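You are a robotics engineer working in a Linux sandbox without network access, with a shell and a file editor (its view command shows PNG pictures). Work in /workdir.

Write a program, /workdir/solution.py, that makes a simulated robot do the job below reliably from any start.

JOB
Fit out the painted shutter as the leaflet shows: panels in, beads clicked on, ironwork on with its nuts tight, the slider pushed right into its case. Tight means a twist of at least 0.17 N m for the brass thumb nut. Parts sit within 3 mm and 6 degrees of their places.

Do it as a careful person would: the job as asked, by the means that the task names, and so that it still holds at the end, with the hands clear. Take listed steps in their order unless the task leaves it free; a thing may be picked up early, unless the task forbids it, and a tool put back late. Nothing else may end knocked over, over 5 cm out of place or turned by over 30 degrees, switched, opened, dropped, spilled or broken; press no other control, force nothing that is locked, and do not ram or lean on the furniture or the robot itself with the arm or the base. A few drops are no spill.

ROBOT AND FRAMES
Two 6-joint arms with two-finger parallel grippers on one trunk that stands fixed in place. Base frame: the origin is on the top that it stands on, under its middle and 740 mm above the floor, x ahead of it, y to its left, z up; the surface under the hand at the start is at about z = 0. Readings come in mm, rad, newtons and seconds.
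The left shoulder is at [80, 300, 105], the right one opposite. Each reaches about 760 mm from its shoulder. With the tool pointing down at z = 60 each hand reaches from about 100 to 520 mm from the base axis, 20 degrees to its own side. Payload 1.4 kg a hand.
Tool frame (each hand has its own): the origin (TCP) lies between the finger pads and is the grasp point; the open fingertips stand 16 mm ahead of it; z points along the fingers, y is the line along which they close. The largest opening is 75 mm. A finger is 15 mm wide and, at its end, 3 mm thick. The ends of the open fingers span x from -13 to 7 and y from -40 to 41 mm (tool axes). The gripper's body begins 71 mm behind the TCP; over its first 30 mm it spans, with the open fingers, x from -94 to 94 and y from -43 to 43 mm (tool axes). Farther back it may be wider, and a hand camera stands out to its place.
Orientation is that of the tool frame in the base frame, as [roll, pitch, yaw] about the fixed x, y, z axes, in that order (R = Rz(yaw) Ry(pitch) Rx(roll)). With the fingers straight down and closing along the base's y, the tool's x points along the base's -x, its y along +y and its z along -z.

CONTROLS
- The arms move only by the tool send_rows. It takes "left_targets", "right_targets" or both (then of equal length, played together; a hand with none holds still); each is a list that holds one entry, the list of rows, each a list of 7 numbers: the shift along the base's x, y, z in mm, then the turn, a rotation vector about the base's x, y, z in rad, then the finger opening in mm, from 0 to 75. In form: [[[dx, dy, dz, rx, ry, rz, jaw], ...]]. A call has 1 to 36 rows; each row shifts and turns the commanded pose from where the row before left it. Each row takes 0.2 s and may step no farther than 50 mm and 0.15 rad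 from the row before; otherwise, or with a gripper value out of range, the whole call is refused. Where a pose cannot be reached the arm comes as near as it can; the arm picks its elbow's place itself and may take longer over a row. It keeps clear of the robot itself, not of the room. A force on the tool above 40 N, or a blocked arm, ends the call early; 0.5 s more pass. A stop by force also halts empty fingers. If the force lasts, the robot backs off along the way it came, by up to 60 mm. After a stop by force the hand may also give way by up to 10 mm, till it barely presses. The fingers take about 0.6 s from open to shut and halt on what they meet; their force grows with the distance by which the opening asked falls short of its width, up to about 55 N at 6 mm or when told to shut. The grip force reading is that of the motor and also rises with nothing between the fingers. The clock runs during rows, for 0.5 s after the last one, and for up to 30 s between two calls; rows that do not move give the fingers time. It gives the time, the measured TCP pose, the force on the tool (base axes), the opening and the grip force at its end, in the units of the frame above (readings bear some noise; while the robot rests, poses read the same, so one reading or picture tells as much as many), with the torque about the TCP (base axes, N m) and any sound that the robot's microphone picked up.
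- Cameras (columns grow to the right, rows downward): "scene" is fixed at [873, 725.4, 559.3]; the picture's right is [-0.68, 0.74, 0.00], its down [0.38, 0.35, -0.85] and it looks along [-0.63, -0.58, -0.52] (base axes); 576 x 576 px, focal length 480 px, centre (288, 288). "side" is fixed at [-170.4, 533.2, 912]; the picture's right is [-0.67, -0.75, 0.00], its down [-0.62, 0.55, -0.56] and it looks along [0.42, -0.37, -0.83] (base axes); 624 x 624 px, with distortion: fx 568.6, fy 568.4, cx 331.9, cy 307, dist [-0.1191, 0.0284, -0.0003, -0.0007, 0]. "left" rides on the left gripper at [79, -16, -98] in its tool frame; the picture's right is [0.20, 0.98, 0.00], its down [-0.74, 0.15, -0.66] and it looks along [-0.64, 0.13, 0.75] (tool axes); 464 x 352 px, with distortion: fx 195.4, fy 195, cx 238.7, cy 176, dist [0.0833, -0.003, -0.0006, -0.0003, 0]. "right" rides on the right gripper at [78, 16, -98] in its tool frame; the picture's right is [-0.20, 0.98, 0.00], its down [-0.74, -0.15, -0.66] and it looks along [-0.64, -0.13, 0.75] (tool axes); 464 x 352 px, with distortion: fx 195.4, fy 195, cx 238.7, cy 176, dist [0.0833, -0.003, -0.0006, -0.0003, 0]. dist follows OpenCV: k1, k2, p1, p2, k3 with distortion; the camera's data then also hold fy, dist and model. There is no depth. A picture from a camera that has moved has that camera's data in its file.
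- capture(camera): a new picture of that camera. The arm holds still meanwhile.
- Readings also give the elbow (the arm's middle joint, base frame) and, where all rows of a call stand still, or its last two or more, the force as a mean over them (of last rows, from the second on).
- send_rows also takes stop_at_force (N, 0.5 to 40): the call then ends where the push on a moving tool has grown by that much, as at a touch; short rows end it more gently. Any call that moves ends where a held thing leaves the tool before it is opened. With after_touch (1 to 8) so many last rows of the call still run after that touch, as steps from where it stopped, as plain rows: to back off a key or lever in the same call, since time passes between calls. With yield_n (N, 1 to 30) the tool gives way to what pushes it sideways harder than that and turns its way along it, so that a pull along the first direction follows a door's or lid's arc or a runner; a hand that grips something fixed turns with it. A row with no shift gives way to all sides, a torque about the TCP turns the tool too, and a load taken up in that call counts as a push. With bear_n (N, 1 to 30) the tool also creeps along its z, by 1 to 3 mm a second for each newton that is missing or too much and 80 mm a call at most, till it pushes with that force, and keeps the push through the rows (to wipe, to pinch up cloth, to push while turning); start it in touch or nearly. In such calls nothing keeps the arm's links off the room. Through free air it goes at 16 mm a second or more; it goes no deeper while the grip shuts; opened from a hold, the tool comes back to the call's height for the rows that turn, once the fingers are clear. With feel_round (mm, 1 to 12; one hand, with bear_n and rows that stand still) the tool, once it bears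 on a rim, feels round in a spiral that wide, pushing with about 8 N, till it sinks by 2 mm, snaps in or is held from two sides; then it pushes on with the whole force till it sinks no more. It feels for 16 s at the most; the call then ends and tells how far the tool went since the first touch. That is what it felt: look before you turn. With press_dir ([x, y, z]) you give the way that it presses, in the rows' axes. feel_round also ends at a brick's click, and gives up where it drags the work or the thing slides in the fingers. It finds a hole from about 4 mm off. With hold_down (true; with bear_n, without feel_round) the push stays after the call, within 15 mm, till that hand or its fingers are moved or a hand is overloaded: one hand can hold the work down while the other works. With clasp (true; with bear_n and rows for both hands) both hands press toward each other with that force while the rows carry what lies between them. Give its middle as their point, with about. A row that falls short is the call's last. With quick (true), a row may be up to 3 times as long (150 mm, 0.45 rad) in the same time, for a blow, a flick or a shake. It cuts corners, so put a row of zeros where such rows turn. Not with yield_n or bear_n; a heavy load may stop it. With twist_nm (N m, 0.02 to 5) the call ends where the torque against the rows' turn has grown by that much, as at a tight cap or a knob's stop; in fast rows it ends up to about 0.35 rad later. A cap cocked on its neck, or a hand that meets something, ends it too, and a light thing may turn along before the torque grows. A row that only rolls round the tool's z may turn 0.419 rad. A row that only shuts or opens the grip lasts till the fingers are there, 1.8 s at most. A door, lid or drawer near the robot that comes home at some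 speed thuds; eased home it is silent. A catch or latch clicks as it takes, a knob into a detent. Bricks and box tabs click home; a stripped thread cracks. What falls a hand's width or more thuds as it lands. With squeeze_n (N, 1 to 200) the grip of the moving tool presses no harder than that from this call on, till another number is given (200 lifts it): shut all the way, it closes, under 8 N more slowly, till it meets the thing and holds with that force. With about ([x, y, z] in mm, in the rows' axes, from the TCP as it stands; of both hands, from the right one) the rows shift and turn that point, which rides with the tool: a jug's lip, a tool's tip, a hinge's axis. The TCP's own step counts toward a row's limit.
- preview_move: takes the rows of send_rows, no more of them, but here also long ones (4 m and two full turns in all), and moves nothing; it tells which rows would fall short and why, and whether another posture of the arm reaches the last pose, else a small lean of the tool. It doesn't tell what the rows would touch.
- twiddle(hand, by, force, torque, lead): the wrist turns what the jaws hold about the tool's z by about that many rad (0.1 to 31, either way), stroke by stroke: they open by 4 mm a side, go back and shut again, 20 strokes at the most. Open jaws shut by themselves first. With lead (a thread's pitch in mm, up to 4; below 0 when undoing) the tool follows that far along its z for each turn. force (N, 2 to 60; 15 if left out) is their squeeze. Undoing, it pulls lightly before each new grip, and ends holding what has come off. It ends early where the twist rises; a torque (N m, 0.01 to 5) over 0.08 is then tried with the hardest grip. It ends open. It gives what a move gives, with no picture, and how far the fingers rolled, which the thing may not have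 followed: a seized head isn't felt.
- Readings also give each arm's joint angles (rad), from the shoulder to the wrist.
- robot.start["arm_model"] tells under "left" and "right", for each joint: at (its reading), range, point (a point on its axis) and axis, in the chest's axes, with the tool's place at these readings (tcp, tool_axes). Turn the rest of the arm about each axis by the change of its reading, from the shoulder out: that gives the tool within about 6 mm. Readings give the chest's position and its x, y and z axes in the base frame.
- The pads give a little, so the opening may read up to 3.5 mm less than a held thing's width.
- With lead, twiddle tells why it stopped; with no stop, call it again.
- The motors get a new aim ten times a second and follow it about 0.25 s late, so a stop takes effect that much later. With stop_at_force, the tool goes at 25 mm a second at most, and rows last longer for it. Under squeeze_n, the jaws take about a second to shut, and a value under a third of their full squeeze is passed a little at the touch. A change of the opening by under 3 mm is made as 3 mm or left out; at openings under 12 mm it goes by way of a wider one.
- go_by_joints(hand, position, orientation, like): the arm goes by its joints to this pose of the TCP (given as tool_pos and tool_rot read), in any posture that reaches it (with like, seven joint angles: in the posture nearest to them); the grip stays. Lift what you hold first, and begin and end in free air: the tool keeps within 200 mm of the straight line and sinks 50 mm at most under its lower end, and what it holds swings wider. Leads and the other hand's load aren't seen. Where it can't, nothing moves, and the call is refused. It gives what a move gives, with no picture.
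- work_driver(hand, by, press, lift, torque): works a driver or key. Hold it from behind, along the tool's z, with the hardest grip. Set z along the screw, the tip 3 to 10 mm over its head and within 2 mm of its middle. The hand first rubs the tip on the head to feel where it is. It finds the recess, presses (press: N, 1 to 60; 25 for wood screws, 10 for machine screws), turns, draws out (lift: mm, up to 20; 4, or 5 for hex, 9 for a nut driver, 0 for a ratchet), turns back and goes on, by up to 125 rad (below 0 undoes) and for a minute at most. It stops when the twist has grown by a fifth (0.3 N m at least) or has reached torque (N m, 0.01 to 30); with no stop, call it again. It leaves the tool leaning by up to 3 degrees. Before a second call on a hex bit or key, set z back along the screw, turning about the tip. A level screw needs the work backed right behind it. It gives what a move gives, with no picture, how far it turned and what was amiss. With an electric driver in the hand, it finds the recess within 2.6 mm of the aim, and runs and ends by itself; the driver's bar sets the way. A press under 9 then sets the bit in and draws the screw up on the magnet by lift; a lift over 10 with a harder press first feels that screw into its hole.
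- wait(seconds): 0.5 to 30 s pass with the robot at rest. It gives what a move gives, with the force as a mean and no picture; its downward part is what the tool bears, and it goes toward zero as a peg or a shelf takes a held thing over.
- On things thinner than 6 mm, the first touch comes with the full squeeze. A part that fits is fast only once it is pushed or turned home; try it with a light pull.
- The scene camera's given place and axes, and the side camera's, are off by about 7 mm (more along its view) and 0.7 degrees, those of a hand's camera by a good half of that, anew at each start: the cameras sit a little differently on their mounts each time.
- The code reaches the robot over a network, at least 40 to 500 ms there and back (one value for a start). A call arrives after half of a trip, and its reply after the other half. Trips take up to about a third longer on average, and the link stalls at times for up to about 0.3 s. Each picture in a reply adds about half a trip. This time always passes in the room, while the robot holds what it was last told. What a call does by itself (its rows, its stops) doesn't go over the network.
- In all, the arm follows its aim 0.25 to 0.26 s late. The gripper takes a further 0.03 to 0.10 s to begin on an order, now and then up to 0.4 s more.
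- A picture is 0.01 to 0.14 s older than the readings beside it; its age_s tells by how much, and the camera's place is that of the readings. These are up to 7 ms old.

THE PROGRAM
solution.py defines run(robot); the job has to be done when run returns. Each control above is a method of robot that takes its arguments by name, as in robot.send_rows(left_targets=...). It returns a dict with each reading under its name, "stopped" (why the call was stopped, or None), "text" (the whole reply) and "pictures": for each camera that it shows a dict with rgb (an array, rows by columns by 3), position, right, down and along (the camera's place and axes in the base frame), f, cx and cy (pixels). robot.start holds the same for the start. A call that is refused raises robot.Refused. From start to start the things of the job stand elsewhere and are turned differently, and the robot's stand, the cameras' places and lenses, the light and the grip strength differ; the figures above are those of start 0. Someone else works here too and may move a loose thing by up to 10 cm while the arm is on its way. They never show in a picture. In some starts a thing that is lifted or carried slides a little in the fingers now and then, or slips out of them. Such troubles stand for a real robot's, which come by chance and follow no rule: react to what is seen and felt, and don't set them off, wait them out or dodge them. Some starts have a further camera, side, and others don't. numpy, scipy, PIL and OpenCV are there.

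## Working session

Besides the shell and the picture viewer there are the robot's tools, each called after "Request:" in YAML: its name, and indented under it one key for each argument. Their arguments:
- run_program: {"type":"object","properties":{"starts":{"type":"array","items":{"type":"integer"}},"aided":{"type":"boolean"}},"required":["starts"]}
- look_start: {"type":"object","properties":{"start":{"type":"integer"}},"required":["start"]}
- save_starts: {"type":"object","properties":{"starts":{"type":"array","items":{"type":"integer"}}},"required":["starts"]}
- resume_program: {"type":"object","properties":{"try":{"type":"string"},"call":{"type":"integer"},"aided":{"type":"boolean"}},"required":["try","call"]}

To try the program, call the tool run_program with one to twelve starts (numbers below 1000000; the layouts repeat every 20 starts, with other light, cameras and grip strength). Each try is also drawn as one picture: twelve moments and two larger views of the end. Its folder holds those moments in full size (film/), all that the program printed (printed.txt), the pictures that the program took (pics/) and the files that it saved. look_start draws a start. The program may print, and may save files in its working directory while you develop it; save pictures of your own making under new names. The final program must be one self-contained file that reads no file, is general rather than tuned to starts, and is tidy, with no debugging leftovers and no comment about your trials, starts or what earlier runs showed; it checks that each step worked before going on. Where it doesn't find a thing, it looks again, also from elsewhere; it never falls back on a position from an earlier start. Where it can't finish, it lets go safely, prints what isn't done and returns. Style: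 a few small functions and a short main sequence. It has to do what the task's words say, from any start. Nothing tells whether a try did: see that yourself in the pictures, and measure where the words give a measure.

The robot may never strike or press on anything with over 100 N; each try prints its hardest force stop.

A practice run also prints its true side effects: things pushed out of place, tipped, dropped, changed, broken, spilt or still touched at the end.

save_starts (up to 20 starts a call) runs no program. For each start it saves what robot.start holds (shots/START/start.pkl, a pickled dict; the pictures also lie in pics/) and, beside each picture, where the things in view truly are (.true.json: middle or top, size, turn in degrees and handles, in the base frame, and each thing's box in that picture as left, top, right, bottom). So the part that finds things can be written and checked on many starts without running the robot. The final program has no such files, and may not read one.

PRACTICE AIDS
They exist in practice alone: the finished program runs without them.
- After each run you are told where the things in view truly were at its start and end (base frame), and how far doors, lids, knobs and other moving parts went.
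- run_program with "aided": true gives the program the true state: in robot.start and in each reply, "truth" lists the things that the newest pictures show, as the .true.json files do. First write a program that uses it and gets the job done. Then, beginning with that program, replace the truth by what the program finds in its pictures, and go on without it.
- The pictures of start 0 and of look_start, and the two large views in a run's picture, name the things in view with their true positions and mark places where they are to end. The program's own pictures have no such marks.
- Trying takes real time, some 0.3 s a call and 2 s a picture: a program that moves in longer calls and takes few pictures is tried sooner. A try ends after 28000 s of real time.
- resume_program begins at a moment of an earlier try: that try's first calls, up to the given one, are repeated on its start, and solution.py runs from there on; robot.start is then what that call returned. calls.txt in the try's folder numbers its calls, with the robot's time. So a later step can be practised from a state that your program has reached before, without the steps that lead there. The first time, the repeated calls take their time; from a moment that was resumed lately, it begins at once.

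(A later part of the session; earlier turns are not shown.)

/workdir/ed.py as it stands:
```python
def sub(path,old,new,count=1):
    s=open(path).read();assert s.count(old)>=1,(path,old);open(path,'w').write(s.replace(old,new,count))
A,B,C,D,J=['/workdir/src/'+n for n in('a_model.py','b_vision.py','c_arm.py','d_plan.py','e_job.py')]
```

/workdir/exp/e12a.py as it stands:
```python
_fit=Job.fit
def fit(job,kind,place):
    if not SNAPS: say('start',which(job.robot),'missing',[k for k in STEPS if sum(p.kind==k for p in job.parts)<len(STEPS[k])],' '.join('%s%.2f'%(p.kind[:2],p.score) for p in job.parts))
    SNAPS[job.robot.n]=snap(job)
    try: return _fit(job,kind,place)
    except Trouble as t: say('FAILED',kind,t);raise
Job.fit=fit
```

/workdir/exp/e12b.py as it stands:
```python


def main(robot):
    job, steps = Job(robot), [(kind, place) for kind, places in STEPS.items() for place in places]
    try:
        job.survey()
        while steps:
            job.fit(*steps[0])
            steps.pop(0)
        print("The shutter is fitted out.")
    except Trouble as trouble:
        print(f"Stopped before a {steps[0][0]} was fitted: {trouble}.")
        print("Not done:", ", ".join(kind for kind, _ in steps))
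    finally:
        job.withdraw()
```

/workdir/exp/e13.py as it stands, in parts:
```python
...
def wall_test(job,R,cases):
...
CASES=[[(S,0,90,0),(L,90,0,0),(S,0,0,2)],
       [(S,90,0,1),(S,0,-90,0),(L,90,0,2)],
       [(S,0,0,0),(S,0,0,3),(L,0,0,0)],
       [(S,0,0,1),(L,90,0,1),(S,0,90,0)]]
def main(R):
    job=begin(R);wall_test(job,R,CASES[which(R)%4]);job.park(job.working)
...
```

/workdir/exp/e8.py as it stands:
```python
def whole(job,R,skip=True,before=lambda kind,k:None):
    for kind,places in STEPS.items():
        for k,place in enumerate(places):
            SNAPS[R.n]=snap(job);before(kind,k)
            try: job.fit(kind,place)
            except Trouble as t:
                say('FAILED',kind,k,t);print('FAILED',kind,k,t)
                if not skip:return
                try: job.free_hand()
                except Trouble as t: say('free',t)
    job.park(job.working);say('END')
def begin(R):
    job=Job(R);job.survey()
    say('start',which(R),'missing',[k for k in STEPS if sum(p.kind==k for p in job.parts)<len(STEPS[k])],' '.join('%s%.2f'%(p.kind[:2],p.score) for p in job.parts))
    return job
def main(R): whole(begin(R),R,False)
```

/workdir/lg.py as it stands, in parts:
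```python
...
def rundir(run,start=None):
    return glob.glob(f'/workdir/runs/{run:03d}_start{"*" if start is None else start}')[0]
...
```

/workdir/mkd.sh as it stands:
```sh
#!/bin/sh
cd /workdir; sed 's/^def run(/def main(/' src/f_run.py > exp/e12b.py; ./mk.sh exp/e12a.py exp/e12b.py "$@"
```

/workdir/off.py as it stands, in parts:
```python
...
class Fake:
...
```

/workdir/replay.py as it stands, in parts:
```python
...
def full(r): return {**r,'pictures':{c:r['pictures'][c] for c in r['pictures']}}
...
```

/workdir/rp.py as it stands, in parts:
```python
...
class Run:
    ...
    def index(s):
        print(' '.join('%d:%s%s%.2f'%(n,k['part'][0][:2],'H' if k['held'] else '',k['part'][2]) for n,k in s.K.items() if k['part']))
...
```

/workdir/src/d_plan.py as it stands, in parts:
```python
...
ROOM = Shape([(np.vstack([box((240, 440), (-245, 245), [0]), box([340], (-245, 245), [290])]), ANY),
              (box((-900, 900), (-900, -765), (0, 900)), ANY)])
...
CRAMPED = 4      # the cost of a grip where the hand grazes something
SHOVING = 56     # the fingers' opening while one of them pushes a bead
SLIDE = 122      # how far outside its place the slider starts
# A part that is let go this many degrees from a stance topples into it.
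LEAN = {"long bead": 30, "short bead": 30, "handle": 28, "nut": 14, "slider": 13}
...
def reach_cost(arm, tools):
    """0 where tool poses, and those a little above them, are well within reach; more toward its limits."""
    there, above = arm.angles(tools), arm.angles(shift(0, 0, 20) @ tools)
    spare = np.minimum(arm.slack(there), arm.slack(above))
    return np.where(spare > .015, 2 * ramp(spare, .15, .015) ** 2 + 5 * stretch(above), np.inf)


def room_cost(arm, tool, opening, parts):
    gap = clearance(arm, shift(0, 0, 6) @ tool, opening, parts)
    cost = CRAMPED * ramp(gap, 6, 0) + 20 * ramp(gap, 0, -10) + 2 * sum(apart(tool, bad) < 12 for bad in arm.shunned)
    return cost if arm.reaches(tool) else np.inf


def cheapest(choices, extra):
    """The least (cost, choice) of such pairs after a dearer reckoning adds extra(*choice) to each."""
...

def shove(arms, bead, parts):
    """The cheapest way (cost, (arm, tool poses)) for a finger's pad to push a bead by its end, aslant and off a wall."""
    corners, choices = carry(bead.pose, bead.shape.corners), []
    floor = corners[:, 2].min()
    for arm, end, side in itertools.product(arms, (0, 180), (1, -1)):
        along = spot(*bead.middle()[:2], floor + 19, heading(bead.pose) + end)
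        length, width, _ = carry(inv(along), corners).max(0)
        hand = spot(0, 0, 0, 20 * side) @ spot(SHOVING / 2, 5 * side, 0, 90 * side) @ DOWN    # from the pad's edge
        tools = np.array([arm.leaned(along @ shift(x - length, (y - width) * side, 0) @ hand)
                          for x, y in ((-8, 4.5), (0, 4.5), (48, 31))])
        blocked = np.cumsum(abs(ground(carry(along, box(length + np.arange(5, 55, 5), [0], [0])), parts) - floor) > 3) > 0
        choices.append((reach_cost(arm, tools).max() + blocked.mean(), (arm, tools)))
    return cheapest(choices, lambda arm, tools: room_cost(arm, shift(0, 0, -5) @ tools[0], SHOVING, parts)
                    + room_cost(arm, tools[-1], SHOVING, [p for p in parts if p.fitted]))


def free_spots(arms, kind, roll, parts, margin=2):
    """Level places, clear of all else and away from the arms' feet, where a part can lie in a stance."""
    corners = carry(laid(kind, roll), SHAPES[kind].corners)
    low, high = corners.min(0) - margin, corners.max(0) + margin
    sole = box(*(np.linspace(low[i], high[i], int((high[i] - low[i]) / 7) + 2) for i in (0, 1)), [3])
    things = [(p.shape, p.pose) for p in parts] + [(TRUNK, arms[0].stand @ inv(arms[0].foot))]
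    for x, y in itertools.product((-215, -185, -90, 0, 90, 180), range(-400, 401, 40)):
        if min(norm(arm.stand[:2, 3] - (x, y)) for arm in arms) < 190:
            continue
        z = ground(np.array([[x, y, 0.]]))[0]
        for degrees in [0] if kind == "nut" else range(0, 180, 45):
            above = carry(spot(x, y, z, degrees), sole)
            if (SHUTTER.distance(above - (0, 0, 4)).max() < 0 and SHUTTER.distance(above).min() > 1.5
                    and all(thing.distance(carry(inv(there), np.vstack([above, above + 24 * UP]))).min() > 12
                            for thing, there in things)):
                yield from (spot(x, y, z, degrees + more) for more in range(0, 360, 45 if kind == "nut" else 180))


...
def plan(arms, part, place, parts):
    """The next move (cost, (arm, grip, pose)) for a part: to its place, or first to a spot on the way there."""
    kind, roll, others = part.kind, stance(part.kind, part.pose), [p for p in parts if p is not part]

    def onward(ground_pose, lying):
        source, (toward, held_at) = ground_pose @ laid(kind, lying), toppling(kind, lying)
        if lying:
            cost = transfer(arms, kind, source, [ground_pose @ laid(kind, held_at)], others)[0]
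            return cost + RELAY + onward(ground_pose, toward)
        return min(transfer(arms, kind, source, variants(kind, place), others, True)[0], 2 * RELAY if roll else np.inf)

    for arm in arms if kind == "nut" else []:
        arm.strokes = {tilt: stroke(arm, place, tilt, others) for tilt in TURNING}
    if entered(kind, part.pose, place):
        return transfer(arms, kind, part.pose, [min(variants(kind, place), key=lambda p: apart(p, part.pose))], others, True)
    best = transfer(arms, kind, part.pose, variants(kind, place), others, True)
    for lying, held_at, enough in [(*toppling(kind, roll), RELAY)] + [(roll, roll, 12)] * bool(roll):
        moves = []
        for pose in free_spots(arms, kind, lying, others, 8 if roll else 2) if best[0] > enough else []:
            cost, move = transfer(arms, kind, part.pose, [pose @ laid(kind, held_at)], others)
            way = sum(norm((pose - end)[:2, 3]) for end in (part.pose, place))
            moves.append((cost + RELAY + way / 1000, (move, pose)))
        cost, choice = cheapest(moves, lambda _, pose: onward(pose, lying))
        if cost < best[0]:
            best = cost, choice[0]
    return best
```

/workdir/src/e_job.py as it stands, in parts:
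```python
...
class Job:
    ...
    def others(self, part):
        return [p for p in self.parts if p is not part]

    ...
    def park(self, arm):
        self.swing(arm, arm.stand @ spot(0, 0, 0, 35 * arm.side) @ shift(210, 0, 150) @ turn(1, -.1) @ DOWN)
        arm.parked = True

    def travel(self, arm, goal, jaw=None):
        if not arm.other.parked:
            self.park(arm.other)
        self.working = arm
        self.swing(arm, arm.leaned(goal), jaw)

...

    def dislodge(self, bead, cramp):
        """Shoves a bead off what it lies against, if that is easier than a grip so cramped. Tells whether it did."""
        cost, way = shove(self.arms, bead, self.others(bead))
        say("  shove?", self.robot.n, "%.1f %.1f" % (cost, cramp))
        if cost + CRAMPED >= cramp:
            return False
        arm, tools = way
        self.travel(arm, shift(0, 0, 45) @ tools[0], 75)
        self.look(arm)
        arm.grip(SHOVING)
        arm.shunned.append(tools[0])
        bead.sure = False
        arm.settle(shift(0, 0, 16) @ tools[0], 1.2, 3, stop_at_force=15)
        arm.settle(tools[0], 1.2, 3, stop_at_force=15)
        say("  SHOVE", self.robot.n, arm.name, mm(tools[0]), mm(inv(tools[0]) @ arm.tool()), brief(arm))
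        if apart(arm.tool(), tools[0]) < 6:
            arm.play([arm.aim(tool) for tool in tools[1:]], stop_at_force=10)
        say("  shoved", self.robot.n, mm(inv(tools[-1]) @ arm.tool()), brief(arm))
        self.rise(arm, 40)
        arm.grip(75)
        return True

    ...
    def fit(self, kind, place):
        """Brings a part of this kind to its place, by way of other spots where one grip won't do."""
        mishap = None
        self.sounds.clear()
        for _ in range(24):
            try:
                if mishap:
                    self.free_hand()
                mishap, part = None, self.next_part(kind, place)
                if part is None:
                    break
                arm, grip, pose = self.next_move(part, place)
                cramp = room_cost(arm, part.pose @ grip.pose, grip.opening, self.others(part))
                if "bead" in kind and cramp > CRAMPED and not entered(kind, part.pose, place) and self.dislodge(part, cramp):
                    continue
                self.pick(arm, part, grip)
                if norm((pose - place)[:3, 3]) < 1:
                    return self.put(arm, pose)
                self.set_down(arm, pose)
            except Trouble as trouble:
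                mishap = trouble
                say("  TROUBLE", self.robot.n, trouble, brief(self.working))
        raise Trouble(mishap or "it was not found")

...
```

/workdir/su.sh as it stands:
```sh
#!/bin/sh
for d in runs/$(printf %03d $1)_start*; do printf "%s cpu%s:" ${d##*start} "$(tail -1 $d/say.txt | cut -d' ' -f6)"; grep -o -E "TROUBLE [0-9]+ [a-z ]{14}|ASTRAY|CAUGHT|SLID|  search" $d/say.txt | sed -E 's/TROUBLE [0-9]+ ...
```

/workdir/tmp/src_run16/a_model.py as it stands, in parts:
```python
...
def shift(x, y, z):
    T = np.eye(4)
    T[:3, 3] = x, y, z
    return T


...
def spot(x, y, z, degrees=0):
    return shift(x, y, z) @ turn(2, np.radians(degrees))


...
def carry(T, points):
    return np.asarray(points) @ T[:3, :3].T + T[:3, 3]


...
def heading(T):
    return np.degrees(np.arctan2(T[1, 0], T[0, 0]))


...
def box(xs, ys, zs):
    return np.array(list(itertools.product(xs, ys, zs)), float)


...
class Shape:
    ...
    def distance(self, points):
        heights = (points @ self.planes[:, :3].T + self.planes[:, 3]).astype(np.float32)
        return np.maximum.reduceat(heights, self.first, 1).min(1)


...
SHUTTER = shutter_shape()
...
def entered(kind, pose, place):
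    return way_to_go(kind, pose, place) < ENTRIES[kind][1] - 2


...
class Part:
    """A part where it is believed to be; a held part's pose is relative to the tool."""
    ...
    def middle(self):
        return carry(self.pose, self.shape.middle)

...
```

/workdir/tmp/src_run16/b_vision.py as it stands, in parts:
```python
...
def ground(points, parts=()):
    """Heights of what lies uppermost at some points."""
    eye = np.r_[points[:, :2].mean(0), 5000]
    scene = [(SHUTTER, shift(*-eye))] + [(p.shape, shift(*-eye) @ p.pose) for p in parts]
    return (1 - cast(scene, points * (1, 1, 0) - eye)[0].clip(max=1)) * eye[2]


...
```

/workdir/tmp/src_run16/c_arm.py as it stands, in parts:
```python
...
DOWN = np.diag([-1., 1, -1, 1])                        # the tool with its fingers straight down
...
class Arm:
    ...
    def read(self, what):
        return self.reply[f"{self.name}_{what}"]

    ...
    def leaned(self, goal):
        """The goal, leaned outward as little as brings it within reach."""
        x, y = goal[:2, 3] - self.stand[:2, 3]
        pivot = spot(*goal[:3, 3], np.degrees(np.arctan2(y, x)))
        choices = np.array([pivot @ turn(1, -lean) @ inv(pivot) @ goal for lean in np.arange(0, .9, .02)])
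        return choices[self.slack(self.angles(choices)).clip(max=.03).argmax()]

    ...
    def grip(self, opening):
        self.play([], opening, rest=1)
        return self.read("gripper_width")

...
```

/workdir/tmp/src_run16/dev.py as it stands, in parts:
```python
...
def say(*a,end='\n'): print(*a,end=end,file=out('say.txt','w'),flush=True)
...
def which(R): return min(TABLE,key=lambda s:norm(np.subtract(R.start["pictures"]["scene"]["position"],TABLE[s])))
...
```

```bash
cd /workdir; cat > wl.sh <<'E'
#!/bin/sh
for d in runs/$(printf %03d $1)_start*; do echo "--- ${d##*start}"; grep -E "=====|SHOVE|locate|TROUBLE|FAILED|NO ROOM|result|Error" $d/say.txt | sed -E 's/([0-9])\.[0-9]([ )])/\1\2/g; s/-0\b/0/g; s/  */ /g; s/(locate [0-9.]+ [0-9]+) [a-z ]+[0-9] [0-9. ]*/\1 /; s/ F\[.*//; s/ \(0 0 0 0 0 0\)//' | cut -c1-90 | head -${2:-24}; done
E
chmod +x wl.sh; ./wl.sh 22
```

```text
--- 2
===== short bead to wall 0 0 0 (20 230 9 0 0 180)
 locate 0.75 70 (19 209 9 0 0 0)
 SHOVE 78 left (42 219 28 102 -147 0)
 locate 0.81 87 (-25 216 9 -2 0 9)
 result 136 0.82 1.00
===== short bead to wall 0 0 0 (-36 230 9 0 0 0)
 locate 0.75 171 (-36 209 9 0 0 0)
 SHOVE 176 left (-13 219 28 103 -147 0) (0 0 1 0 0 0)
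 locate 0.78 187 (-39 226 9 -1 0 20)
 result 212 0.46 1.00
 result 218 0.76 1.00
===== long bead to wall 0 0 2 (0 230 9 0 0 180)
 locate 0.77 256 (0 209 9 0 0 0)
 SHOVE 263 left (-52 219 28 147 -103 0)
 locate 0.77 272 (15 215 9 0 1 174)
 TROUBLE 302 the grip failed
 locate 0.71 309 (0 157 37 1 0 0)
 TROUBLE 318 the grip failed
 locate 0.72 325 (0 157 37 0 0 0)
 TROUBLE 333 the grip failed
 locate 0.77 340 (0 157 37 1 0 0)
 TROUBLE 348 the grip failed
 locate 0.74 355 (0 157 37 0 0 0)
 TROUBLE 368 the grip failed
--- 3
===== short bead to wall 0 0 0 (38 230 9 0 0 0)
 locate 0.90 67 (38 209 8 1 0 0)
 SHOVE 75 left (15 219 28 147 -103 0) (0 0 1 0 0 0)
 locate 0.87 85 (44 221 8 0 0 163)
 result 129 0.87 1.00
===== long bead to wall 90 0 6 (-145 60 9 0 0 90)
 locate 0.80 170 (-144 60 8 -2 -2 90)
 result 207 0.86 1.00
NO ROOM short bead 0
--- 4
NO ROOM short bead 0
===== long bead to wall 90 0 6 (-145 0 9 0 0 90)
 locate 0.89 61 (-134 -2 8 -1 0 89)
 SHOVE 70 left (-144 -54 27 177 31 0)
 locate 0.90 81 (-138 40 8 -1 -1 86)
 SHOVE 88 left (-152 -10 28 178 25 0)
 locate 0.85 97 (-141 80 8 -1 -1 84)
 result 150 0.74 1.00
===== short bead to wall 0 0 0 (38 230 9 0 0 0)
 locate 0.82 183 (37 209 9 1 0 0)
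 at grip (-20 -5 -15 0 -4 -1) TROUBLE 191 the hand does not get to it
 locate 0.82 199 (37 209 8 0 0 0)
 at grip (-3 0 -24 0 0 0) TROUBLE 207 the hand does not get to it
 locate 0.79 215 (37 209 8 1 0 0)
 at grip (-18 -4 -16 0 -3 0) TROUBLE 223 the hand does not get to it
 locate 0.79 231 (37 209 8 1 0 0)
 SHOVE 236 left (60 219 28 103 -147 0) (0 0 -8 0 0 0)
 locate 0.83 244 (37 209 9 1 0 0)
 at grip (-2 0 -24 0 0 0) TROUBLE 252 the hand does not get to it
 locate 0.82 260 (37 209 9 0 0 0)
 at grip (8 1 -24 0 1 0) TROUBLE 268 the hand does not get to it
 locate 0.77 276 (37 209 9 0 0 0)
 at grip (3 -1 -22 1 0 0) TROUBLE 284 the hand does not get to it
 locate 0.78 292 (37 209 9 0 0 0)
--- 9
===== short bead to wall 90 0 6 (-145 60 9 0 0 -90)
 locate 0.85 64 (-134 60 8 0 0 90)
 SHOVE 70 left (-144 37 28 177 31 0)
 locate 0.83 79 (-141 105 8 0 0 79)
 result 130 0.82 1.00
===== short bead to wall 0 -90 11 (20 223 16 -63 0 0)
 locate 0.85 164 (19 209 8 0 0 0)
 SHOVE 171 left (42 219 28 103 -147 0)
 locate 0.88 180 (-25 216 9 -1 0 9)
 result 226 0.88 1.00
===== long bead to wall 90 0 6 (-145 -70 9 0 0 90)
 locate 0.79 257 (-139 -71 8 -1 0 89)
 at grip (2 0 -22 0 0 0) TROUBLE 266 the hand does not get to it
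 locate 0.84 275 (-139 -71 8 -1 0 89)
 at grip (-3 0 -23 0 0 0) TROUBLE 284 the hand does not get to it
 locate 0.78 293 (-139 -71 8 -1 -1 89)
 at grip (-18 2 -16 0 -4 0) TROUBLE 302 the hand does not get to it
 locate 0.82 311 (-139 -71 8 -1 -1 89)
 at grip (-20 -7 -11 1 -4 -1) TROUBLE 319 the hand does not get to it
 locate 0.85 327 (-139 -71 8 -1 0 89)
 at grip (1 0 -22 0 0 0) TROUBLE 336 the hand does not get to it
 locate 0.81 345 (-139 -71 8 0 0 89)
 at grip (11 0 -22 0 1 0) TROUBLE 354 the hand does not get to it
 locate 0.86 363 (-139 -71 8 -1 -1 89)
```

```bash
cd /workdir && grep "shove?" runs/022_start9/say.txt | sed -n '3,6p'; grep "shove?" runs/022_start4/say.txt | sed -n '3,6p'; python - <<'E'
from ed import *
s=open(D).read();i=s.index('def shove(');j=s.index('def free_spots(')
s=s[:i]+'''def shove(arms, bead, parts):
    """The cheapest way (cost, (arm, tool poses, opening)) for a finger's pad to push a bead's end aslant, off a wall."""
    corners, choices = carry(bead.pose, bead.shape.corners), []
    floor = corners[:, 2].min()
    for arm, end, side, (degrees, opening) in itertools.product(arms, (0, 180), (1, -1), ((20, 56), (40, 34), (65, 26))):
        along = spot(*bead.middle()[:2], floor + 19, heading(bead.pose) + end)
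        length, width, _ = carry(inv(along), corners).max(0)
        hand = spot(0, side * degrees / 20, 0, side * degrees) @ spot(opening / 2, 5 * side, 0, 90 * side) @ DOWN
        tools = np.array([arm.leaned(along @ shift(x - length, (y - width) * side, 0) @ hand)
                          for x, y in ((-8, 3.5), (0, 3.5), (48, 30))])
        blocked = np.cumsum(abs(ground(carry(along, box(length + np.arange(5, 55, 5), [0], [0])), parts) - floor) > 3) > 0
        choices.append((reach_cost(arm, tools).max() + blocked.mean() + degrees / 40, (arm, tools, opening)))

    def cramp(arm, tools, opening):
        return room_cost(arm, shift(0, 0, -5) @ tools[0], opening, parts) + room_cost(arm, tools[-1], opening, parts) / 10

    return cheapest(choices, cramp)


'''+s[j:]
s=s.replace("SHOVING = 56     # the fingers' opening while one of them pushes a bead\n","")
open(D,'w').write(s)
sub(J,'arm, tools = way','arm, tools, opening = way');sub(J,'arm.grip(SHOVING)','arm.grip(opening)')
sub(J,'if cost + CRAMPED >= cramp:','if cost >= cramp:')
sub(D,'8 if roll else 2)','8 if roll or "bead" in kind else 2)')
E
cat > t54.py <<'E'
from off import *
def load(run,start,k=-1):
    d=pickle.load(open(lg.rundir(run,start)+'/snaps.pkl','rb'));d=d[sorted(d)[k]]
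    job=Job(Fake(pickle.load(open('shots/15/start.pkl','rb'))))
    for k,pose,sc,f in d['parts']:
        p=Part(k,pose,sc);p.fitted=f;p.sure=True;job.parts.append(p)
    for a,v in zip(job.arms,d['arms']): vars(a).update(v);a.parked=False
    return job
if __name__=='__main__':
 for run,start in ((22,9),(22,4),(16,75)):
  job=load(run,start,0);parts=[p for p in job.parts if SHUTTER.distance(p.middle()[None]*(1,1,0)+(0,0,30))[0]>15]
  for kind,deg,dist,ts in (('short bead',0,200,(-40,0,38)),('short bead',180,200,(-40,0,38)),('short bead',90,125,(-110,-50,0,50,110)),('short bead',-90,125,(-100,0,100)),('long bead',90,125,(-80,0,80))):
    o=[]
    for t in ts:
      b=Part(kind,spot(0,0,9,deg)@shift(t,dist+9,0));s,w=shove(job.arms,b,parts)
      o.append('%.1f %s'%(s,w and '%s %.0f %d'%(w[0].name[0],heading(w[1][0]),w[2])))
    print(start,kind,deg,' | '.join(o))
E
timeout 560 python t54.py 2>&1 | cut -c1-150
```

```text
  shove? 258 14.0 10.8
  shove? 276 14.1 12.0
  shove? 294 14.2 10.8
  shove? 311 14.1 10.7
  shove? 183 9.3 10.2
  shove? 199 9.6 12.5
  shove? 215 9.3 12.3
  shove? 231 9.5 14.4
9 short bead 0 3.5 l -110 56 | 6.5 l -110 56 | 7.4 l -70 56
9 short bead 180 9.8 r 110 56 | 2.7 r 110 56 | 3.5 r 110 56
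9 short bead 90 3.2 r -20 56 | 2.6 l 20 56 | 2.6 l 20 56 | 2.6 l 20 56 | 3.2 l 20 56
9 short bead -90 6.8 l -115 26 | 22.5 l 40 34 | inf None
9 long bead 90 3.2 r -20 56 | 2.6 l 20 56 | 3.2 l 20 56
4 short bead 0 4.0 l -110 56 | 5.4 l -110 56 | 9.8 l -110 56
4 short bead 180 3.9 r 70 56 | 2.7 r 110 56 | 3.5 r 110 56
4 short bead 90 3.2 r -20 56 | 2.6 l 20 56 | 2.6 l 20 56 | 2.6 l 20 56 | 2.6 r -20 56
4 short bead -90 22.5 l 40 34 | 24.5 r -40 34 | 7.1 r 115 26
4 long bead 90 3.2 r -20 56 | 2.6 l 20 56 | 2.6 r -20 56
75 short bead 0 4.8 l -130 34 | 4.2 l -50 34 | 7.6 l -70 56
75 short bead 180 9.8 r 110 56 | 2.7 r 110 56 | 3.5 r 110 56
75 short bead 90 4.8 l 65 26 | 3.6 r -40 34 | 2.6 l 20 56 | 2.6 l 20 56 | 6.6 l 40 34
75 short bead -90 5.4 l -115 26 | 4.5 l -115 26 | 10.8 l -115 26
75 long bead 90 4.2 r -40 34 | 2.6 l 20 56 | 3.2 l 20 56
```

```bash
cd /workdir && python - <<'E'
from ed import *
sub(D,'''    for arm, end, side, (degrees, opening) in itertools.product(arms, (0, 180), (1, -1), ((20, 56), (40, 34), (65, 26))):''','''    for arm, end, side, (degrees, opening, cost) in itertools.product(arms, (0, 180), (1, -1), SHOVES):''')
sub(D,'blocked.mean() + degrees / 40,','blocked.mean() + cost,')
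sub(D,'''# A part that is let go''','''# Ways to push a bead along: the degrees by which the pad faces off the wall, the fingers' opening and the cost.
SHOVES = [(20, 56, 0), (40, 34, .7), (65, 26, 1.5), (0, 0, 3)]
# A part that is let go''')
s=open(J).read();i=s.index('    def dislodge(');j=s.index('        self.travel(arm, shift(0, 0, 45) @ tools[0], 75)')
s=s[:i]+'''    def dislodge(self, arm, bead, grip):
        """Shoves a bead off what it lies against, where that cramps the grip. Tells whether it did."""
        cramp = room_cost(arm, bead.pose @ grip.pose, grip.opening, self.others(bead))
        if cramp <= CRAMPED or abs(bead.pose[2, 0]) > .08:
            return False
        cost, way = shove(self.arms, bead, self.others(bead))
        say("  shove?", self.robot.n, "%.1f %.1f" % (cost, cramp))
        if cost >= cramp:
            return False
        arm, tools, opening = way
'''+s[j:]
open(J,'w').write(s)
sub(J,'''                cramp = room_cost(arm, part.pose @ grip.pose, grip.opening, self.others(part))
                if "bead" in kind and cramp > CRAMPED and not entered(kind, part.pose, place) and self.dislodge(part, cramp):''','''                if "bead" in kind and not entered(kind, part.pose, place) and self.dislodge(arm, part, grip):''')
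s=open('exp/e13.py').read();i=s.index('CASES=');j=s.index('def main')
s=s[:i]+'''CASES=[[(S,0,0,2),(S,90,90,1)],
       [(L,90,0,2),(L,0,0,0)],[],[]]
def main(R):
    global WALL
    if which(R) not in (4,9): return full(R)
    WALL=3000;job=begin(R);wall_test(job,R,CASES[which(R)%4]);job.park(job.working)
'''
open('exp/e13.py','w').write(s)
open('exp/e13a.py','w').write('full=main\n')
E
timeout 560 python t54.py 2>&1 | cut -c1-150 | grep -E "bead (0|180) "; ./mkd.sh exp/e13a.py exp/e8.py exp/e13.py
```

```text
9 short bead 0 3.0 l -110 56 | 5.0 l -90 0 | 5.8 l -90 0
9 short bead 180 6.2 r 90 0 | 2.2 r 110 56 | 3.0 r 110 56
4 short bead 0 3.5 l -110 56 | 4.9 l -110 56 | 5.8 l -90 0
4 short bead 180 3.4 r 70 56 | 2.2 r 110 56 | 3.0 r 110 56
75 short bead 0 4.4 l -110 56 | 3.9 l -50 34 | 5.8 l -90 0
75 short bead 180 9.3 r 110 56 | 2.2 r 110 56 | 3.0 r 110 56
```

Request:
run_program:
  starts: [4,9,75,93,94,96,82,83]
  aided: true

```text
start 4: the program ran to its end; ended at 476 s after 605 calls; force stops 0; side effects: none; picture: runs/023_start4/film.png
truly, at the start (base frame, mm): orange shutter panel middle [232.0, 390.0, 20.0], turned 81.0 degrees; orange shutter panel middle [361.0, 347.0, 20.0], turned -90.0 degrees; black shutter hinge middle [482.0, 360.0, 17.0], turned -90.0 degrees; black shutter hinge middle [482.0, 252.0, 17.0], turned -90.0 degrees; black bow handle middle [512.0, 70.0, 31.0], turned -90.0 degrees; black tower bolt case middle [512.0, -139.0, 18.0], turned -90.0 degrees; tower bolt slider middle [512.0, -352.0, 26.0], turned -90.0 degrees; long teal bead strip middle [302.0, -340.0, 16.0], turned -90.0 degrees; long teal bead strip middle [350.0, -340.0, 16.0], turned -90.0 degrees; long teal bead strip middle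 [398.0, -340.0, 16.0], turned -90.0 degrees; long teal bead strip middle [446.0, -340.0, 16.0], turned -90.0 degrees; short teal bead strip middle [239.0, 255.0, 16.0], turned -90.0 degrees; short teal bead strip middle [239.0, 208.0, 16.0], turned -90.0 degrees; short teal bead strip middle [361.0, 255.0, 16.0], turned -90.0 degrees; short teal bead strip middle [361.0, 208.0, 16.0], turned -90.0 degrees; brass thumb nut middle [240.0, -398.0, 19.0], turned -56.0 degrees
truly, at the end (base frame, mm): orange shutter panel middle [232.0, 390.0, 20.0], turned 81.0 degrees; orange shutter panel middle [361.0, 347.0, 20.0], turned -90.0 degrees; black shutter hinge middle [482.0, 360.0, 17.0], turned -90.0 degrees; black shutter hinge middle [482.0, 252.0, 17.0], turned -90.0 degrees; black bow handle middle [512.0, 70.0, 31.0], turned -90.0 degrees; black tower bolt case middle [512.0, -139.0, 18.0], turned -90.0 degrees; tower bolt slider middle [512.0, -353.0, 26.0], turned -90.0 degrees; long teal bead strip middle [302.0, -340.0, 16.0], turned -90.0 degrees; long teal bead strip middle [350.0, -340.0, 16.0], turned -90.0 degrees; long teal bead strip middle [398.0, -340.0, 16.0], turned -90.0 degrees; long teal bead strip middle [446.0, -340.0, 16.0], turned -90.0 degrees; short teal bead strip middle [239.0, 255.0, 16.0], turned -90.0 degrees; short teal bead strip middle [327.0, -60.0, 44.0], turned 90.0 degrees; short teal bead strip middle [361.0, 255.0, 16.0], turned -90.0 degrees; short teal bead strip middle [327.0, -180.0, 44.0], turned 91.0 degrees; brass thumb nut middle [240.0, -398.0, 19.0], turned -56.0 degrees

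start 9: the program ran to its end; ended at 308 s after 299 calls; force stops 0; side effects: none; picture: runs/023_start9/film.png
truly, at the start (base frame, mm): orange shutter panel middle [217.0, 445.0, 20.0], turned -22.0 degrees; orange shutter panel middle [361.0, 447.0, 20.0], turned -90.0 degrees; black shutter hinge middle [488.0, 503.0, 17.0], turned 69.0 degrees; black shutter hinge middle [495.0, 362.0, 17.0], turned 90.0 degrees; black bow handle middle [512.0, 170.0, 31.0], turned -90.0 degrees; black tower bolt case middle [512.0, -39.0, 18.0], turned -90.0 degrees; tower bolt slider middle [512.0, -252.0, 26.0], turned -90.0 degrees; long teal bead strip middle [302.0, -240.0, 16.0], turned -90.0 degrees; long teal bead strip middle [350.0, -240.0, 16.0], turned -90.0 degrees; long teal bead strip middle [398.0, -240.0, 16.0], turned -90.0 degrees; long teal bead strip middle [446.0, -240.0, 16.0], turned -90.0 degrees; short teal bead strip middle [239.0, 355.0, 16.0], turned -90.0 degrees; short teal bead strip middle [239.0, 308.0, 16.0], turned -90.0 degrees; short teal bead strip middle [361.0, 355.0, 16.0], turned -90.0 degrees; short teal bead strip middle [361.0, 308.0, 16.0], turned -90.0 degrees; brass thumb nut middle [210.0, -331.0, 19.0], turned 176.0 degrees
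truly, at the end (base frame, mm): orange shutter panel middle [217.0, 445.0, 20.0], turned -22.0 degrees; orange shutter panel middle [361.0, 447.0, 20.0], turned -90.0 degrees; black shutter hinge middle [488.0, 503.0, 17.0], turned 69.0 degrees; black shutter hinge middle [495.0, 362.0, 17.0], turned 90.0 degrees; black bow handle middle [512.0, 170.0, 31.0], turned -90.0 degrees; black tower bolt case middle [512.0, -39.0, 18.0], turned -90.0 degrees; tower bolt slider middle [512.0, -252.0, 26.0], turned -90.0 degrees; long teal bead strip middle [377.0, 150.0, 44.0], turned -90.0 degrees; long teal bead strip middle [350.0, -240.0, 16.0], turned -90.0 degrees; long teal bead strip middle [398.0, -240.0, 16.0], turned -90.0 degrees; long teal bead strip middle [446.0, -240.0, 16.0], turned -90.0 degrees; short teal bead strip middle [239.0, 355.0, 16.0], turned -90.0 degrees; short teal bead strip middle [239.0, 308.0, 16.0], turned -90.0 degrees; short teal bead strip middle [361.0, 355.0, 16.0], turned -90.0 degrees; short teal bead strip middle [361.0, 308.0, 16.0], turned -90.0 degrees; brass thumb nut middle [210.0, -331.0, 19.0], turned 176.0 degrees

start 75: the program ran to its end; ended at 3034 s after 2062 calls; force stops 0; side effects: none; picture: runs/023_start75/film.png
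truly, at the start (base frame, mm): orange shutter panel middle [176.0, 522.0, 20.0], turned 70.0 degrees; orange shutter panel middle [311.0, 497.0, 20.0], turned -90.0 degrees; black shutter hinge middle [432.0, 510.0, 17.0], turned -90.0 degrees; black shutter hinge middle [452.0, 404.0, 17.0], turned -169.0 degrees; black bow handle middle [462.0, 220.0, 31.0], turned -90.0 degrees; black tower bolt case middle [462.0, 11.0, 18.0], turned -90.0 degrees; tower bolt slider middle [462.0, -202.0, 26.0], turned -90.0 degrees; long teal bead strip middle [252.0, -190.0, 16.0], turned -90.0 degrees; long teal bead strip middle [300.0, -190.0, 16.0], turned -90.0 degrees; long teal bead strip middle [348.0, -190.0, 16.0], turned -90.0 degrees; long teal bead strip middle [396.0, -190.0, 16.0], turned -90.0 degrees; short teal bead strip middle [189.0, 405.0, 16.0], turned -90.0 degrees; short teal bead strip middle [189.0, 358.0, 16.0], turned -90.0 degrees; short teal bead strip middle [224.0, 646.0, 7.0], turned 46.0 degrees; short teal bead strip middle [311.0, 358.0, 16.0], turned -90.0 degrees; brass thumb nut middle [174.0, -252.0, 19.0], turned -166.0 degrees
truly, at the end (base frame, mm): orange shutter panel middle [277.0, 30.0, 38.0], turned -90.0 degrees; orange shutter panel middle [277.0, 201.0, 38.0], turned -90.0 degrees; black shutter hinge middle [381.0, 240.0, 45.0], turned -90.0 degrees; black shutter hinge middle [380.0, -9.0, 45.0], turned -90.0 degrees; black bow handle middle [185.0, 211.0, 59.0], turned 90.0 degrees; black tower bolt case middle [184.0, 2.0, 46.0], turned -90.0 degrees; tower bolt slider middle [183.0, -35.0, 58.0], turned -90.0 degrees; long teal bead strip middle [227.0, 200.0, 44.0], turned 90.0 degrees; long teal bead strip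 middle [327.0, 30.0, 44.0], turned -90.0 degrees; long teal bead strip middle [327.0, 200.0, 44.0], turned -90.0 degrees; long teal bead strip middle [227.0, 30.0, 44.0], turned -90.0 degrees; short teal bead strip middle [277.0, 140.0, 44.0], turned -91.0 degrees; short teal bead strip middle [277.0, 90.0, 44.0], turned -90.0 degrees; short teal bead strip middle [277.0, 260.0, 44.0], turned -91.0 degrees; short teal bead strip middle [277.0, -30.0, 44.0], turned -90.0 degrees; brass thumb nut middle [365.0, 240.0, 51.0], turned -46.0 degrees
The shutter is fitted out.

start 93: the program ran to its end; ended at 1744 s after 1128 calls; force stops 0; side effects: none; picture: runs/023_start93/film.png
truly, at the start (base frame, mm): orange shutter panel middle [221.0, 393.0, 20.0], turned -160.0 degrees; orange shutter panel middle [361.0, 347.0, 20.0], turned -90.0 degrees; black shutter hinge middle [499.0, 412.0, 17.0], turned 151.0 degrees; black shutter hinge middle [474.0, 273.0, 17.0], turned 164.0 degrees; black bow handle middle [512.0, 70.0, 31.0], turned -90.0 degrees; black tower bolt case middle [512.0, -139.0, 18.0], turned -90.0 degrees; tower bolt slider middle [512.0, -352.0, 26.0], turned -90.0 degrees; long teal bead strip middle [302.0, -340.0, 16.0], turned -90.0 degrees; long teal bead strip middle [350.0, -340.0, 16.0], turned -90.0 degrees; long teal bead strip middle [398.0, -340.0, 16.0], turned -90.0 degrees; long teal bead strip middle [446.0, -340.0, 16.0], turned -90.0 degrees; short teal bead strip middle [239.0, 255.0, 16.0], turned -90.0 degrees; short teal bead strip middle [239.0, 208.0, 16.0], turned -90.0 degrees; short teal bead strip middle [361.0, 255.0, 16.0], turned -90.0 degrees; short teal bead strip middle [361.0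, 208.0, 16.0], turned -90.0 degrees; brass thumb nut middle [230.0, -401.0, 19.0], turned -178.0 degrees
truly, at the end (base frame, mm): orange shutter panel middle [327.0, -120.0, 38.0], turned -90.0 degrees; orange shutter panel middle [327.0, 50.0, 38.0], turned -90.0 degrees; black shutter hinge middle [430.0, 91.0, 45.0], turned -90.0 degrees; black shutter hinge middle [430.0, -161.0, 45.0], turned -90.0 degrees; black bow handle middle [233.0, 59.0, 59.0], turned -90.0 degrees; black tower bolt case middle [233.0, -149.0, 46.0], turned -90.0 degrees; tower bolt slider middle [233.0, -186.0, 58.0], turned -91.0 degrees; long teal bead strip middle [277.0, 50.0, 44.0], turned -90.0 degrees; long teal bead strip middle [377.0, -120.0, 44.0], turned -90.0 degrees; long teal bead strip middle [377.0, 50.0, 44.0], turned -90.0 degrees; long teal bead strip middle [277.0, -120.0, 44.0], turned -90.0 degrees; short teal bead strip middle [327.0, 110.0, 44.0], turned -90.0 degrees; short teal bead strip middle [327.0, -60.0, 44.0], turned -91.0 degrees; short teal bead strip middle [327.0, -10.0, 44.0], turned -90.0 degrees; short teal bead strip middle [327.0, -180.0, 44.0], turned 90.0 degrees; brass thumb nut middle [415.0, 90.0, 51.0], turned -68.0 degrees
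The shutter is fitted out.

start 94: the program ran to its end; ended at 1683 s after 1288 calls; force stops 0; side effects: none; picture: runs/023_start94/film.png
truly, at the start (base frame, mm): orange shutter panel middle [239.0, 447.0, 20.0], turned -90.0 degrees; orange shutter panel middle [361.0, 447.0, 20.0], turned -90.0 degrees; black shutter hinge middle [509.0, 483.0, 17.0], turned -125.0 degrees; black shutter hinge middle [509.0, 350.0, 17.0], turned -79.0 degrees; black bow handle middle [512.0, 170.0, 31.0], turned -90.0 degrees; black tower bolt case middle [512.0, -39.0, 18.0], turned -90.0 degrees; tower bolt slider middle [512.0, -252.0, 26.0], turned -90.0 degrees; long teal bead strip middle [302.0, -240.0, 16.0], turned -90.0 degrees; long teal bead strip middle [350.0, -240.0, 16.0], turned -90.0 degrees; long teal bead strip middle [398.0, -240.0, 16.0], turned -90.0 degrees; long teal bead strip middle [446.0, -240.0, 16.0], turned -90.0 degrees; short teal bead strip middle [178.0, 214.0, 16.0], turned -177.0 degrees; short teal bead strip middle [227.0, 340.0, 16.0], turned 30.0 degrees; short teal bead strip middle [361.0, 355.0, 16.0], turned -90.0 degrees; short teal bead strip middle [363.0, 320.0, 16.0], turned -87.0 degrees; brass thumb nut middle [235.0, -299.0, 19.0], turned 133.0 degrees
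truly, at the end (base frame, mm): orange shutter panel middle [327.0, -20.0, 38.0], turned 90.0 degrees; orange shutter panel middle [327.0, 150.0, 38.0], turned 90.0 degrees; black shutter hinge middle [431.0, 191.0, 45.0], turned -91.0 degrees; black shutter hinge middle [430.0, -59.0, 45.0], turned -90.0 degrees; black bow handle middle [235.0, 160.0, 59.0], turned 90.0 degrees; black tower bolt case middle [234.0, -48.0, 46.0], turned -90.0 degrees; tower bolt slider middle [234.0, -84.0, 58.0], turned -90.0 degrees; long teal bead strip middle [277.0, 150.0, 44.0], turned -90.0 degrees; long teal bead strip middle [377.0, -20.0, 44.0], turned -90.0 degrees; long teal bead strip middle [377.0, 150.0, 44.0], turned -90.0 degrees; long teal bead strip middle [277.0, -20.0, 44.0], turned -90.0 degrees; short teal bead strip middle [327.0, -80.0, 44.0], turned -91.0 degrees; short teal bead strip middle [327.0, 210.0, 44.0], turned -91.0 degrees; short teal bead strip middle [327.0, 90.0, 44.0], turned -91.0 degrees; short teal bead strip middle [327.0, 40.0, 44.0], turned -91.0 degrees; brass thumb nut middle [415.0, 190.0, 51.0], turned 171.0 degrees
The shutter is fitted out.

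start 96: the program ran to its end; ended at 2238 s after 1586 calls; force stops 0; side effects: none; picture: runs/023_start96/film.png
truly, at the start (base frame, mm): orange shutter panel middle [224.0, 425.0, 20.0], turned -159.0 degrees; orange shutter panel middle [358.0, 502.0, 17.0], turned -80.0 degrees; black shutter hinge middle [496.0, 413.0, 17.0], turned -117.0 degrees; black shutter hinge middle [473.0, 267.0, 17.0], turned -4.0 degrees; black bow handle middle [512.0, 120.0, 31.0], turned -90.0 degrees; black tower bolt case middle [512.0, -89.0, 18.0], turned -90.0 degrees; tower bolt slider middle [512.0, -302.0, 26.0], turned -90.0 degrees; long teal bead strip middle [302.0, -290.0, 16.0], turned -90.0 degrees; long teal bead strip middle [350.0, -290.0, 16.0], turned -90.0 degrees; long teal bead strip middle [398.0, -290.0, 16.0], turned -90.0 degrees; long teal bead strip middle [446.0, -290.0, 16.0], turned -90.0 degrees; short teal bead strip middle [239.0, 305.0, 16.0], turned -90.0 degrees; short teal bead strip middle [154.0, 218.0, 12.0], turned 144.0 degrees; short teal bead strip middle [382.0, 336.0, 16.0], turned 29.0 degrees; short teal bead strip middle [361.0, 258.0, 16.0], turned -90.0 degrees; brass thumb nut middle [245.0, -421.0, 19.0], turned -80.0 degrees
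truly, at the end (base frame, mm): orange shutter panel middle [327.0, 100.0, 38.0], turned 90.0 degrees; orange shutter panel middle [326.0, -70.0, 38.0], turned 90.0 degrees; black shutter hinge middle [430.0, 141.0, 45.0], turned -90.0 degrees; black shutter hinge middle [429.0, -110.0, 45.0], turned -90.0 degrees; black bow handle middle [235.0, 110.0, 59.0], turned 90.0 degrees; black tower bolt case middle [234.0, -98.0, 46.0], turned -90.0 degrees; tower bolt slider middle [233.0, -135.0, 58.0], turned -90.0 degrees; long teal bead strip middle [277.0, 100.0, 44.0], turned -90.0 degrees; long teal bead strip middle [377.0, -70.0, 44.0], turned -90.0 degrees; long teal bead strip middle [377.0, 100.0, 44.0], turned -90.0 degrees; long teal bead strip middle [277.0, -70.0, 44.0], turned -90.0 degrees; short teal bead strip middle [327.0, 40.0, 44.0], turned -91.0 degrees; short teal bead strip middle [327.0, -130.0, 44.0], turned 91.0 degrees; short teal bead strip middle [327.0, 160.0, 44.0], turned -91.0 degrees; short teal bead strip middle [327.0, -10.0, 44.0], turned -90.0 degrees; brass thumb nut middle [234.0, 31.0, 51.0], turned 2.0 degrees
The shutter is fitted out.

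start 82: the program ran to its end; ended at 1787 s after 1537 calls; force stops 0; side effects: none; picture: runs/023_start82/film.png
truly, at the start (base frame, mm): orange shutter panel middle [239.0, 447.0, 20.0], turned -90.0 degrees; orange shutter panel middle [361.0, 447.0, 20.0], turned -90.0 degrees; black shutter hinge middle [490.0, 493.0, 17.0], turned -97.0 degrees; black shutter hinge middle [476.0, 370.0, 17.0], turned 118.0 degrees; black bow handle middle [501.0, 170.0, 31.0], turned 99.0 degrees; black tower bolt case middle [512.0, -39.0, 18.0], turned -90.0 degrees; tower bolt slider middle [504.0, -242.0, 26.0], turned 69.0 degrees; long teal bead strip middle [302.0, -240.0, 16.0], turned -90.0 degrees; long teal bead strip middle [350.0, -240.0, 16.0], turned -90.0 degrees; long teal bead strip middle [398.0, -240.0, 16.0], turned -90.0 degrees; long teal bead strip middle [446.0, -240.0, 16.0], turned -90.0 degrees; short teal bead strip middle [219.0, 331.0, 16.0], turned 17.0 degrees; short teal bead strip middle [164.0, 187.0, 9.0], turned -153.0 degrees; short teal bead strip middle [361.0, 355.0, 16.0], turned -90.0 degrees; short teal bead strip middle [350.0, 306.0, 16.0], turned 83.0 degrees; brass thumb nut middle [247.0, -307.0, 19.0], turned -143.0 degrees
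truly, at the end (base frame, mm): orange shutter panel middle [326.0, -20.0, 38.0], turned 90.0 degrees; orange shutter panel middle [327.0, 150.0, 38.0], turned 90.0 degrees; black shutter hinge middle [430.0, 190.0, 45.0], turned -90.0 degrees; black shutter hinge middle [430.0, -59.0, 45.0], turned -91.0 degrees; black bow handle middle [235.0, 160.0, 59.0], turned -90.0 degrees; black tower bolt case middle [234.0, -48.0, 46.0], turned -90.0 degrees; tower bolt slider middle [233.0, -84.0, 58.0], turned -90.0 degrees; long teal bead strip middle [277.0, 151.0, 44.0], turned -90.0 degrees; long teal bead strip middle [377.0, -20.0, 44.0], turned -90.0 degrees; long teal bead strip middle [377.0, 150.0, 44.0], turned -90.0 degrees; long teal bead strip middle [277.0, -19.0, 44.0], turned -90.0 degrees; short teal bead strip middle [327.0, 90.0, 44.0], turned -91.0 degrees; short teal bead strip middle [326.0, -80.0, 44.0], turned 90.0 degrees; short teal bead strip middle [327.0, 210.0, 44.0], turned -91.0 degrees; short teal bead strip middle [327.0, 40.0, 44.0], turned 89.0 degrees; brass thumb nut middle [415.0, 190.0, 51.0], turned -100.0 degrees
The shutter is fitted out.

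start 83: the program ran to its end; ended at 2337 s after 1958 calls; force stops 0; side effects: none; picture: runs/023_start83/film.png
truly, at the start (base frame, mm): orange shutter panel middle [241.0, 449.0, 20.0], turned -7.0 degrees; orange shutter panel middle [361.0, 497.0, 20.0], turned -90.0 degrees; black shutter hinge middle [522.0, 512.0, 17.0], turned 76.0 degrees; black shutter hinge middle [482.0, 402.0, 17.0], turned -90.0 degrees; black bow handle middle [512.0, 220.0, 31.0], turned -90.0 degrees; black tower bolt case middle [506.0, -73.0, 18.0], turned -85.0 degrees; tower bolt slider middle [510.0, -262.0, 26.0], turned -87.0 degrees; long teal bead strip middle [302.0, -190.0, 16.0], turned -90.0 degrees; long teal bead strip middle [350.0, -190.0, 16.0], turned -90.0 degrees; long teal bead strip middle [398.0, -190.0, 16.0], turned -90.0 degrees; long teal bead strip middle [446.0, -190.0, 16.0], turned -90.0 degrees; short teal bead strip middle [156.0, 298.0, 12.0], turned -29.0 degrees; short teal bead strip middle [239.0, 358.0, 16.0], turned -90.0 degrees; short teal bead strip middle [437.0, 560.0, 16.0], turned 14.0 degrees; short teal bead strip middle [361.0, 358.0, 16.0], turned -90.0 degrees; brass thumb nut middle [219.0, -271.0, 19.0], turned -87.0 degrees
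truly, at the end (base frame, mm): orange shutter panel middle [327.0, 201.0, 38.0], turned -90.0 degrees; orange shutter panel middle [327.0, 30.0, 38.0], turned 90.0 degrees; black shutter hinge middle [430.0, 240.0, 45.0], turned -90.0 degrees; black shutter hinge middle [430.0, -11.0, 45.0], turned -91.0 degrees; black bow handle middle [235.0, 210.0, 59.0], turned -90.0 degrees; black tower bolt case middle [234.0, 2.0, 46.0], turned -90.0 degrees; tower bolt slider middle [233.0, -35.0, 58.0], turned -91.0 degrees; long teal bead strip middle [277.0, 200.0, 44.0], turned -90.0 degrees; long teal bead strip middle [377.0, 30.0, 44.0], turned -90.0 degrees; long teal bead strip middle [377.0, 200.0, 44.0], turned -90.0 degrees; long teal bead strip middle [277.0, 30.0, 44.0], turned -90.0 degrees; short teal bead strip middle [327.0, 260.0, 44.0], turned -91.0 degrees; short teal bead strip middle [327.0, 90.0, 44.0], turned -91.0 degrees; short teal bead strip middle [327.0, 140.0, 44.0], turned -91.0 degrees; short teal bead strip middle [327.0, -30.0, 44.0], turned -91.0 degrees; brass thumb nut middle [234.0, 290.0, 51.0], turned -23.0 degrees
The shutter is fitted out.
```

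```bash
cd /workdir; ./su.sh 23; for s in 4 9; do ./wl.sh 23 16 | sed -n "/--- $s\$/,/--- /p"; done; grep -c SHOVE runs/023_*/say.txt
```

```text
4 cpu94:
75 cpu397: 1 ASTRAY; 5 SLID; 1 it cannot be s; 1 it does not go; 1 it does not si; 2 it lies otherw; 4 it slipped out; 4 the hand does ;
82 cpu172: 2 SLID; 1 it slipped out;
83 cpu207: 1 search; 4 SLID; 1 it lies otherw; 1 the hand does ;
9 cpu79: 1 SLID;
93 cpu148: 1 SLID;
94 cpu187: 1 SLID; 1 it lies otherw;
96 cpu209: 2 SLID; 1 it is out of r;
--- 4
===== short bead to wall 0 0 0 (38 230 9 0 0 0)
 locate 0.82 67 (36 209 9 0 0 0)
 SHOVE 72 left (-10 209 28 127 -127 0)
 locate 0.86 81 (45 219 8 0 0 166)
 result 130 0.86 1.00
===== short bead to wall 90 90 5 (-138 60 16 49 -49 -80)
 locate 0.81 161 (-134 59 8 -1 -1 90)
 SHOVE 169 right (-144 82 28 177 -31 0)
 locate 0.83 180 (-140 11 9 -1 -1 99)
 SHOVE 189 right (-154 33 28 179 -17 0)
 locate 0.80 198 (-143 -39 8 0 -1 103)
 result 248 0.91 1.00
--- 75
--- 9
===== long bead to wall 90 0 6 (-145 -70 9 0 0 90)
 locate 0.77 62 (-134 -71 8 0 -1 89)
 SHOVE 68 left (-145 -123 28 177 31 0)
 locate 0.86 78 (-139 -27 9 -1 -1 85)
 SHOVE 85 left (-153 -78 28 178 24 0)
 locate 0.84 94 (-142 18 8 -1 0 83)
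 result 144 0.70 1.00
NO ROOM long bead 0
--- 93
runs/023_start4/say.txt:3
runs/023_start75/say.txt:0
runs/023_start82/say.txt:0
runs/023_start83/say.txt:0
runs/023_start9/say.txt:2
runs/023_start93/say.txt:0
runs/023_start94/say.txt:0
runs/023_start96/say.txt:0
```

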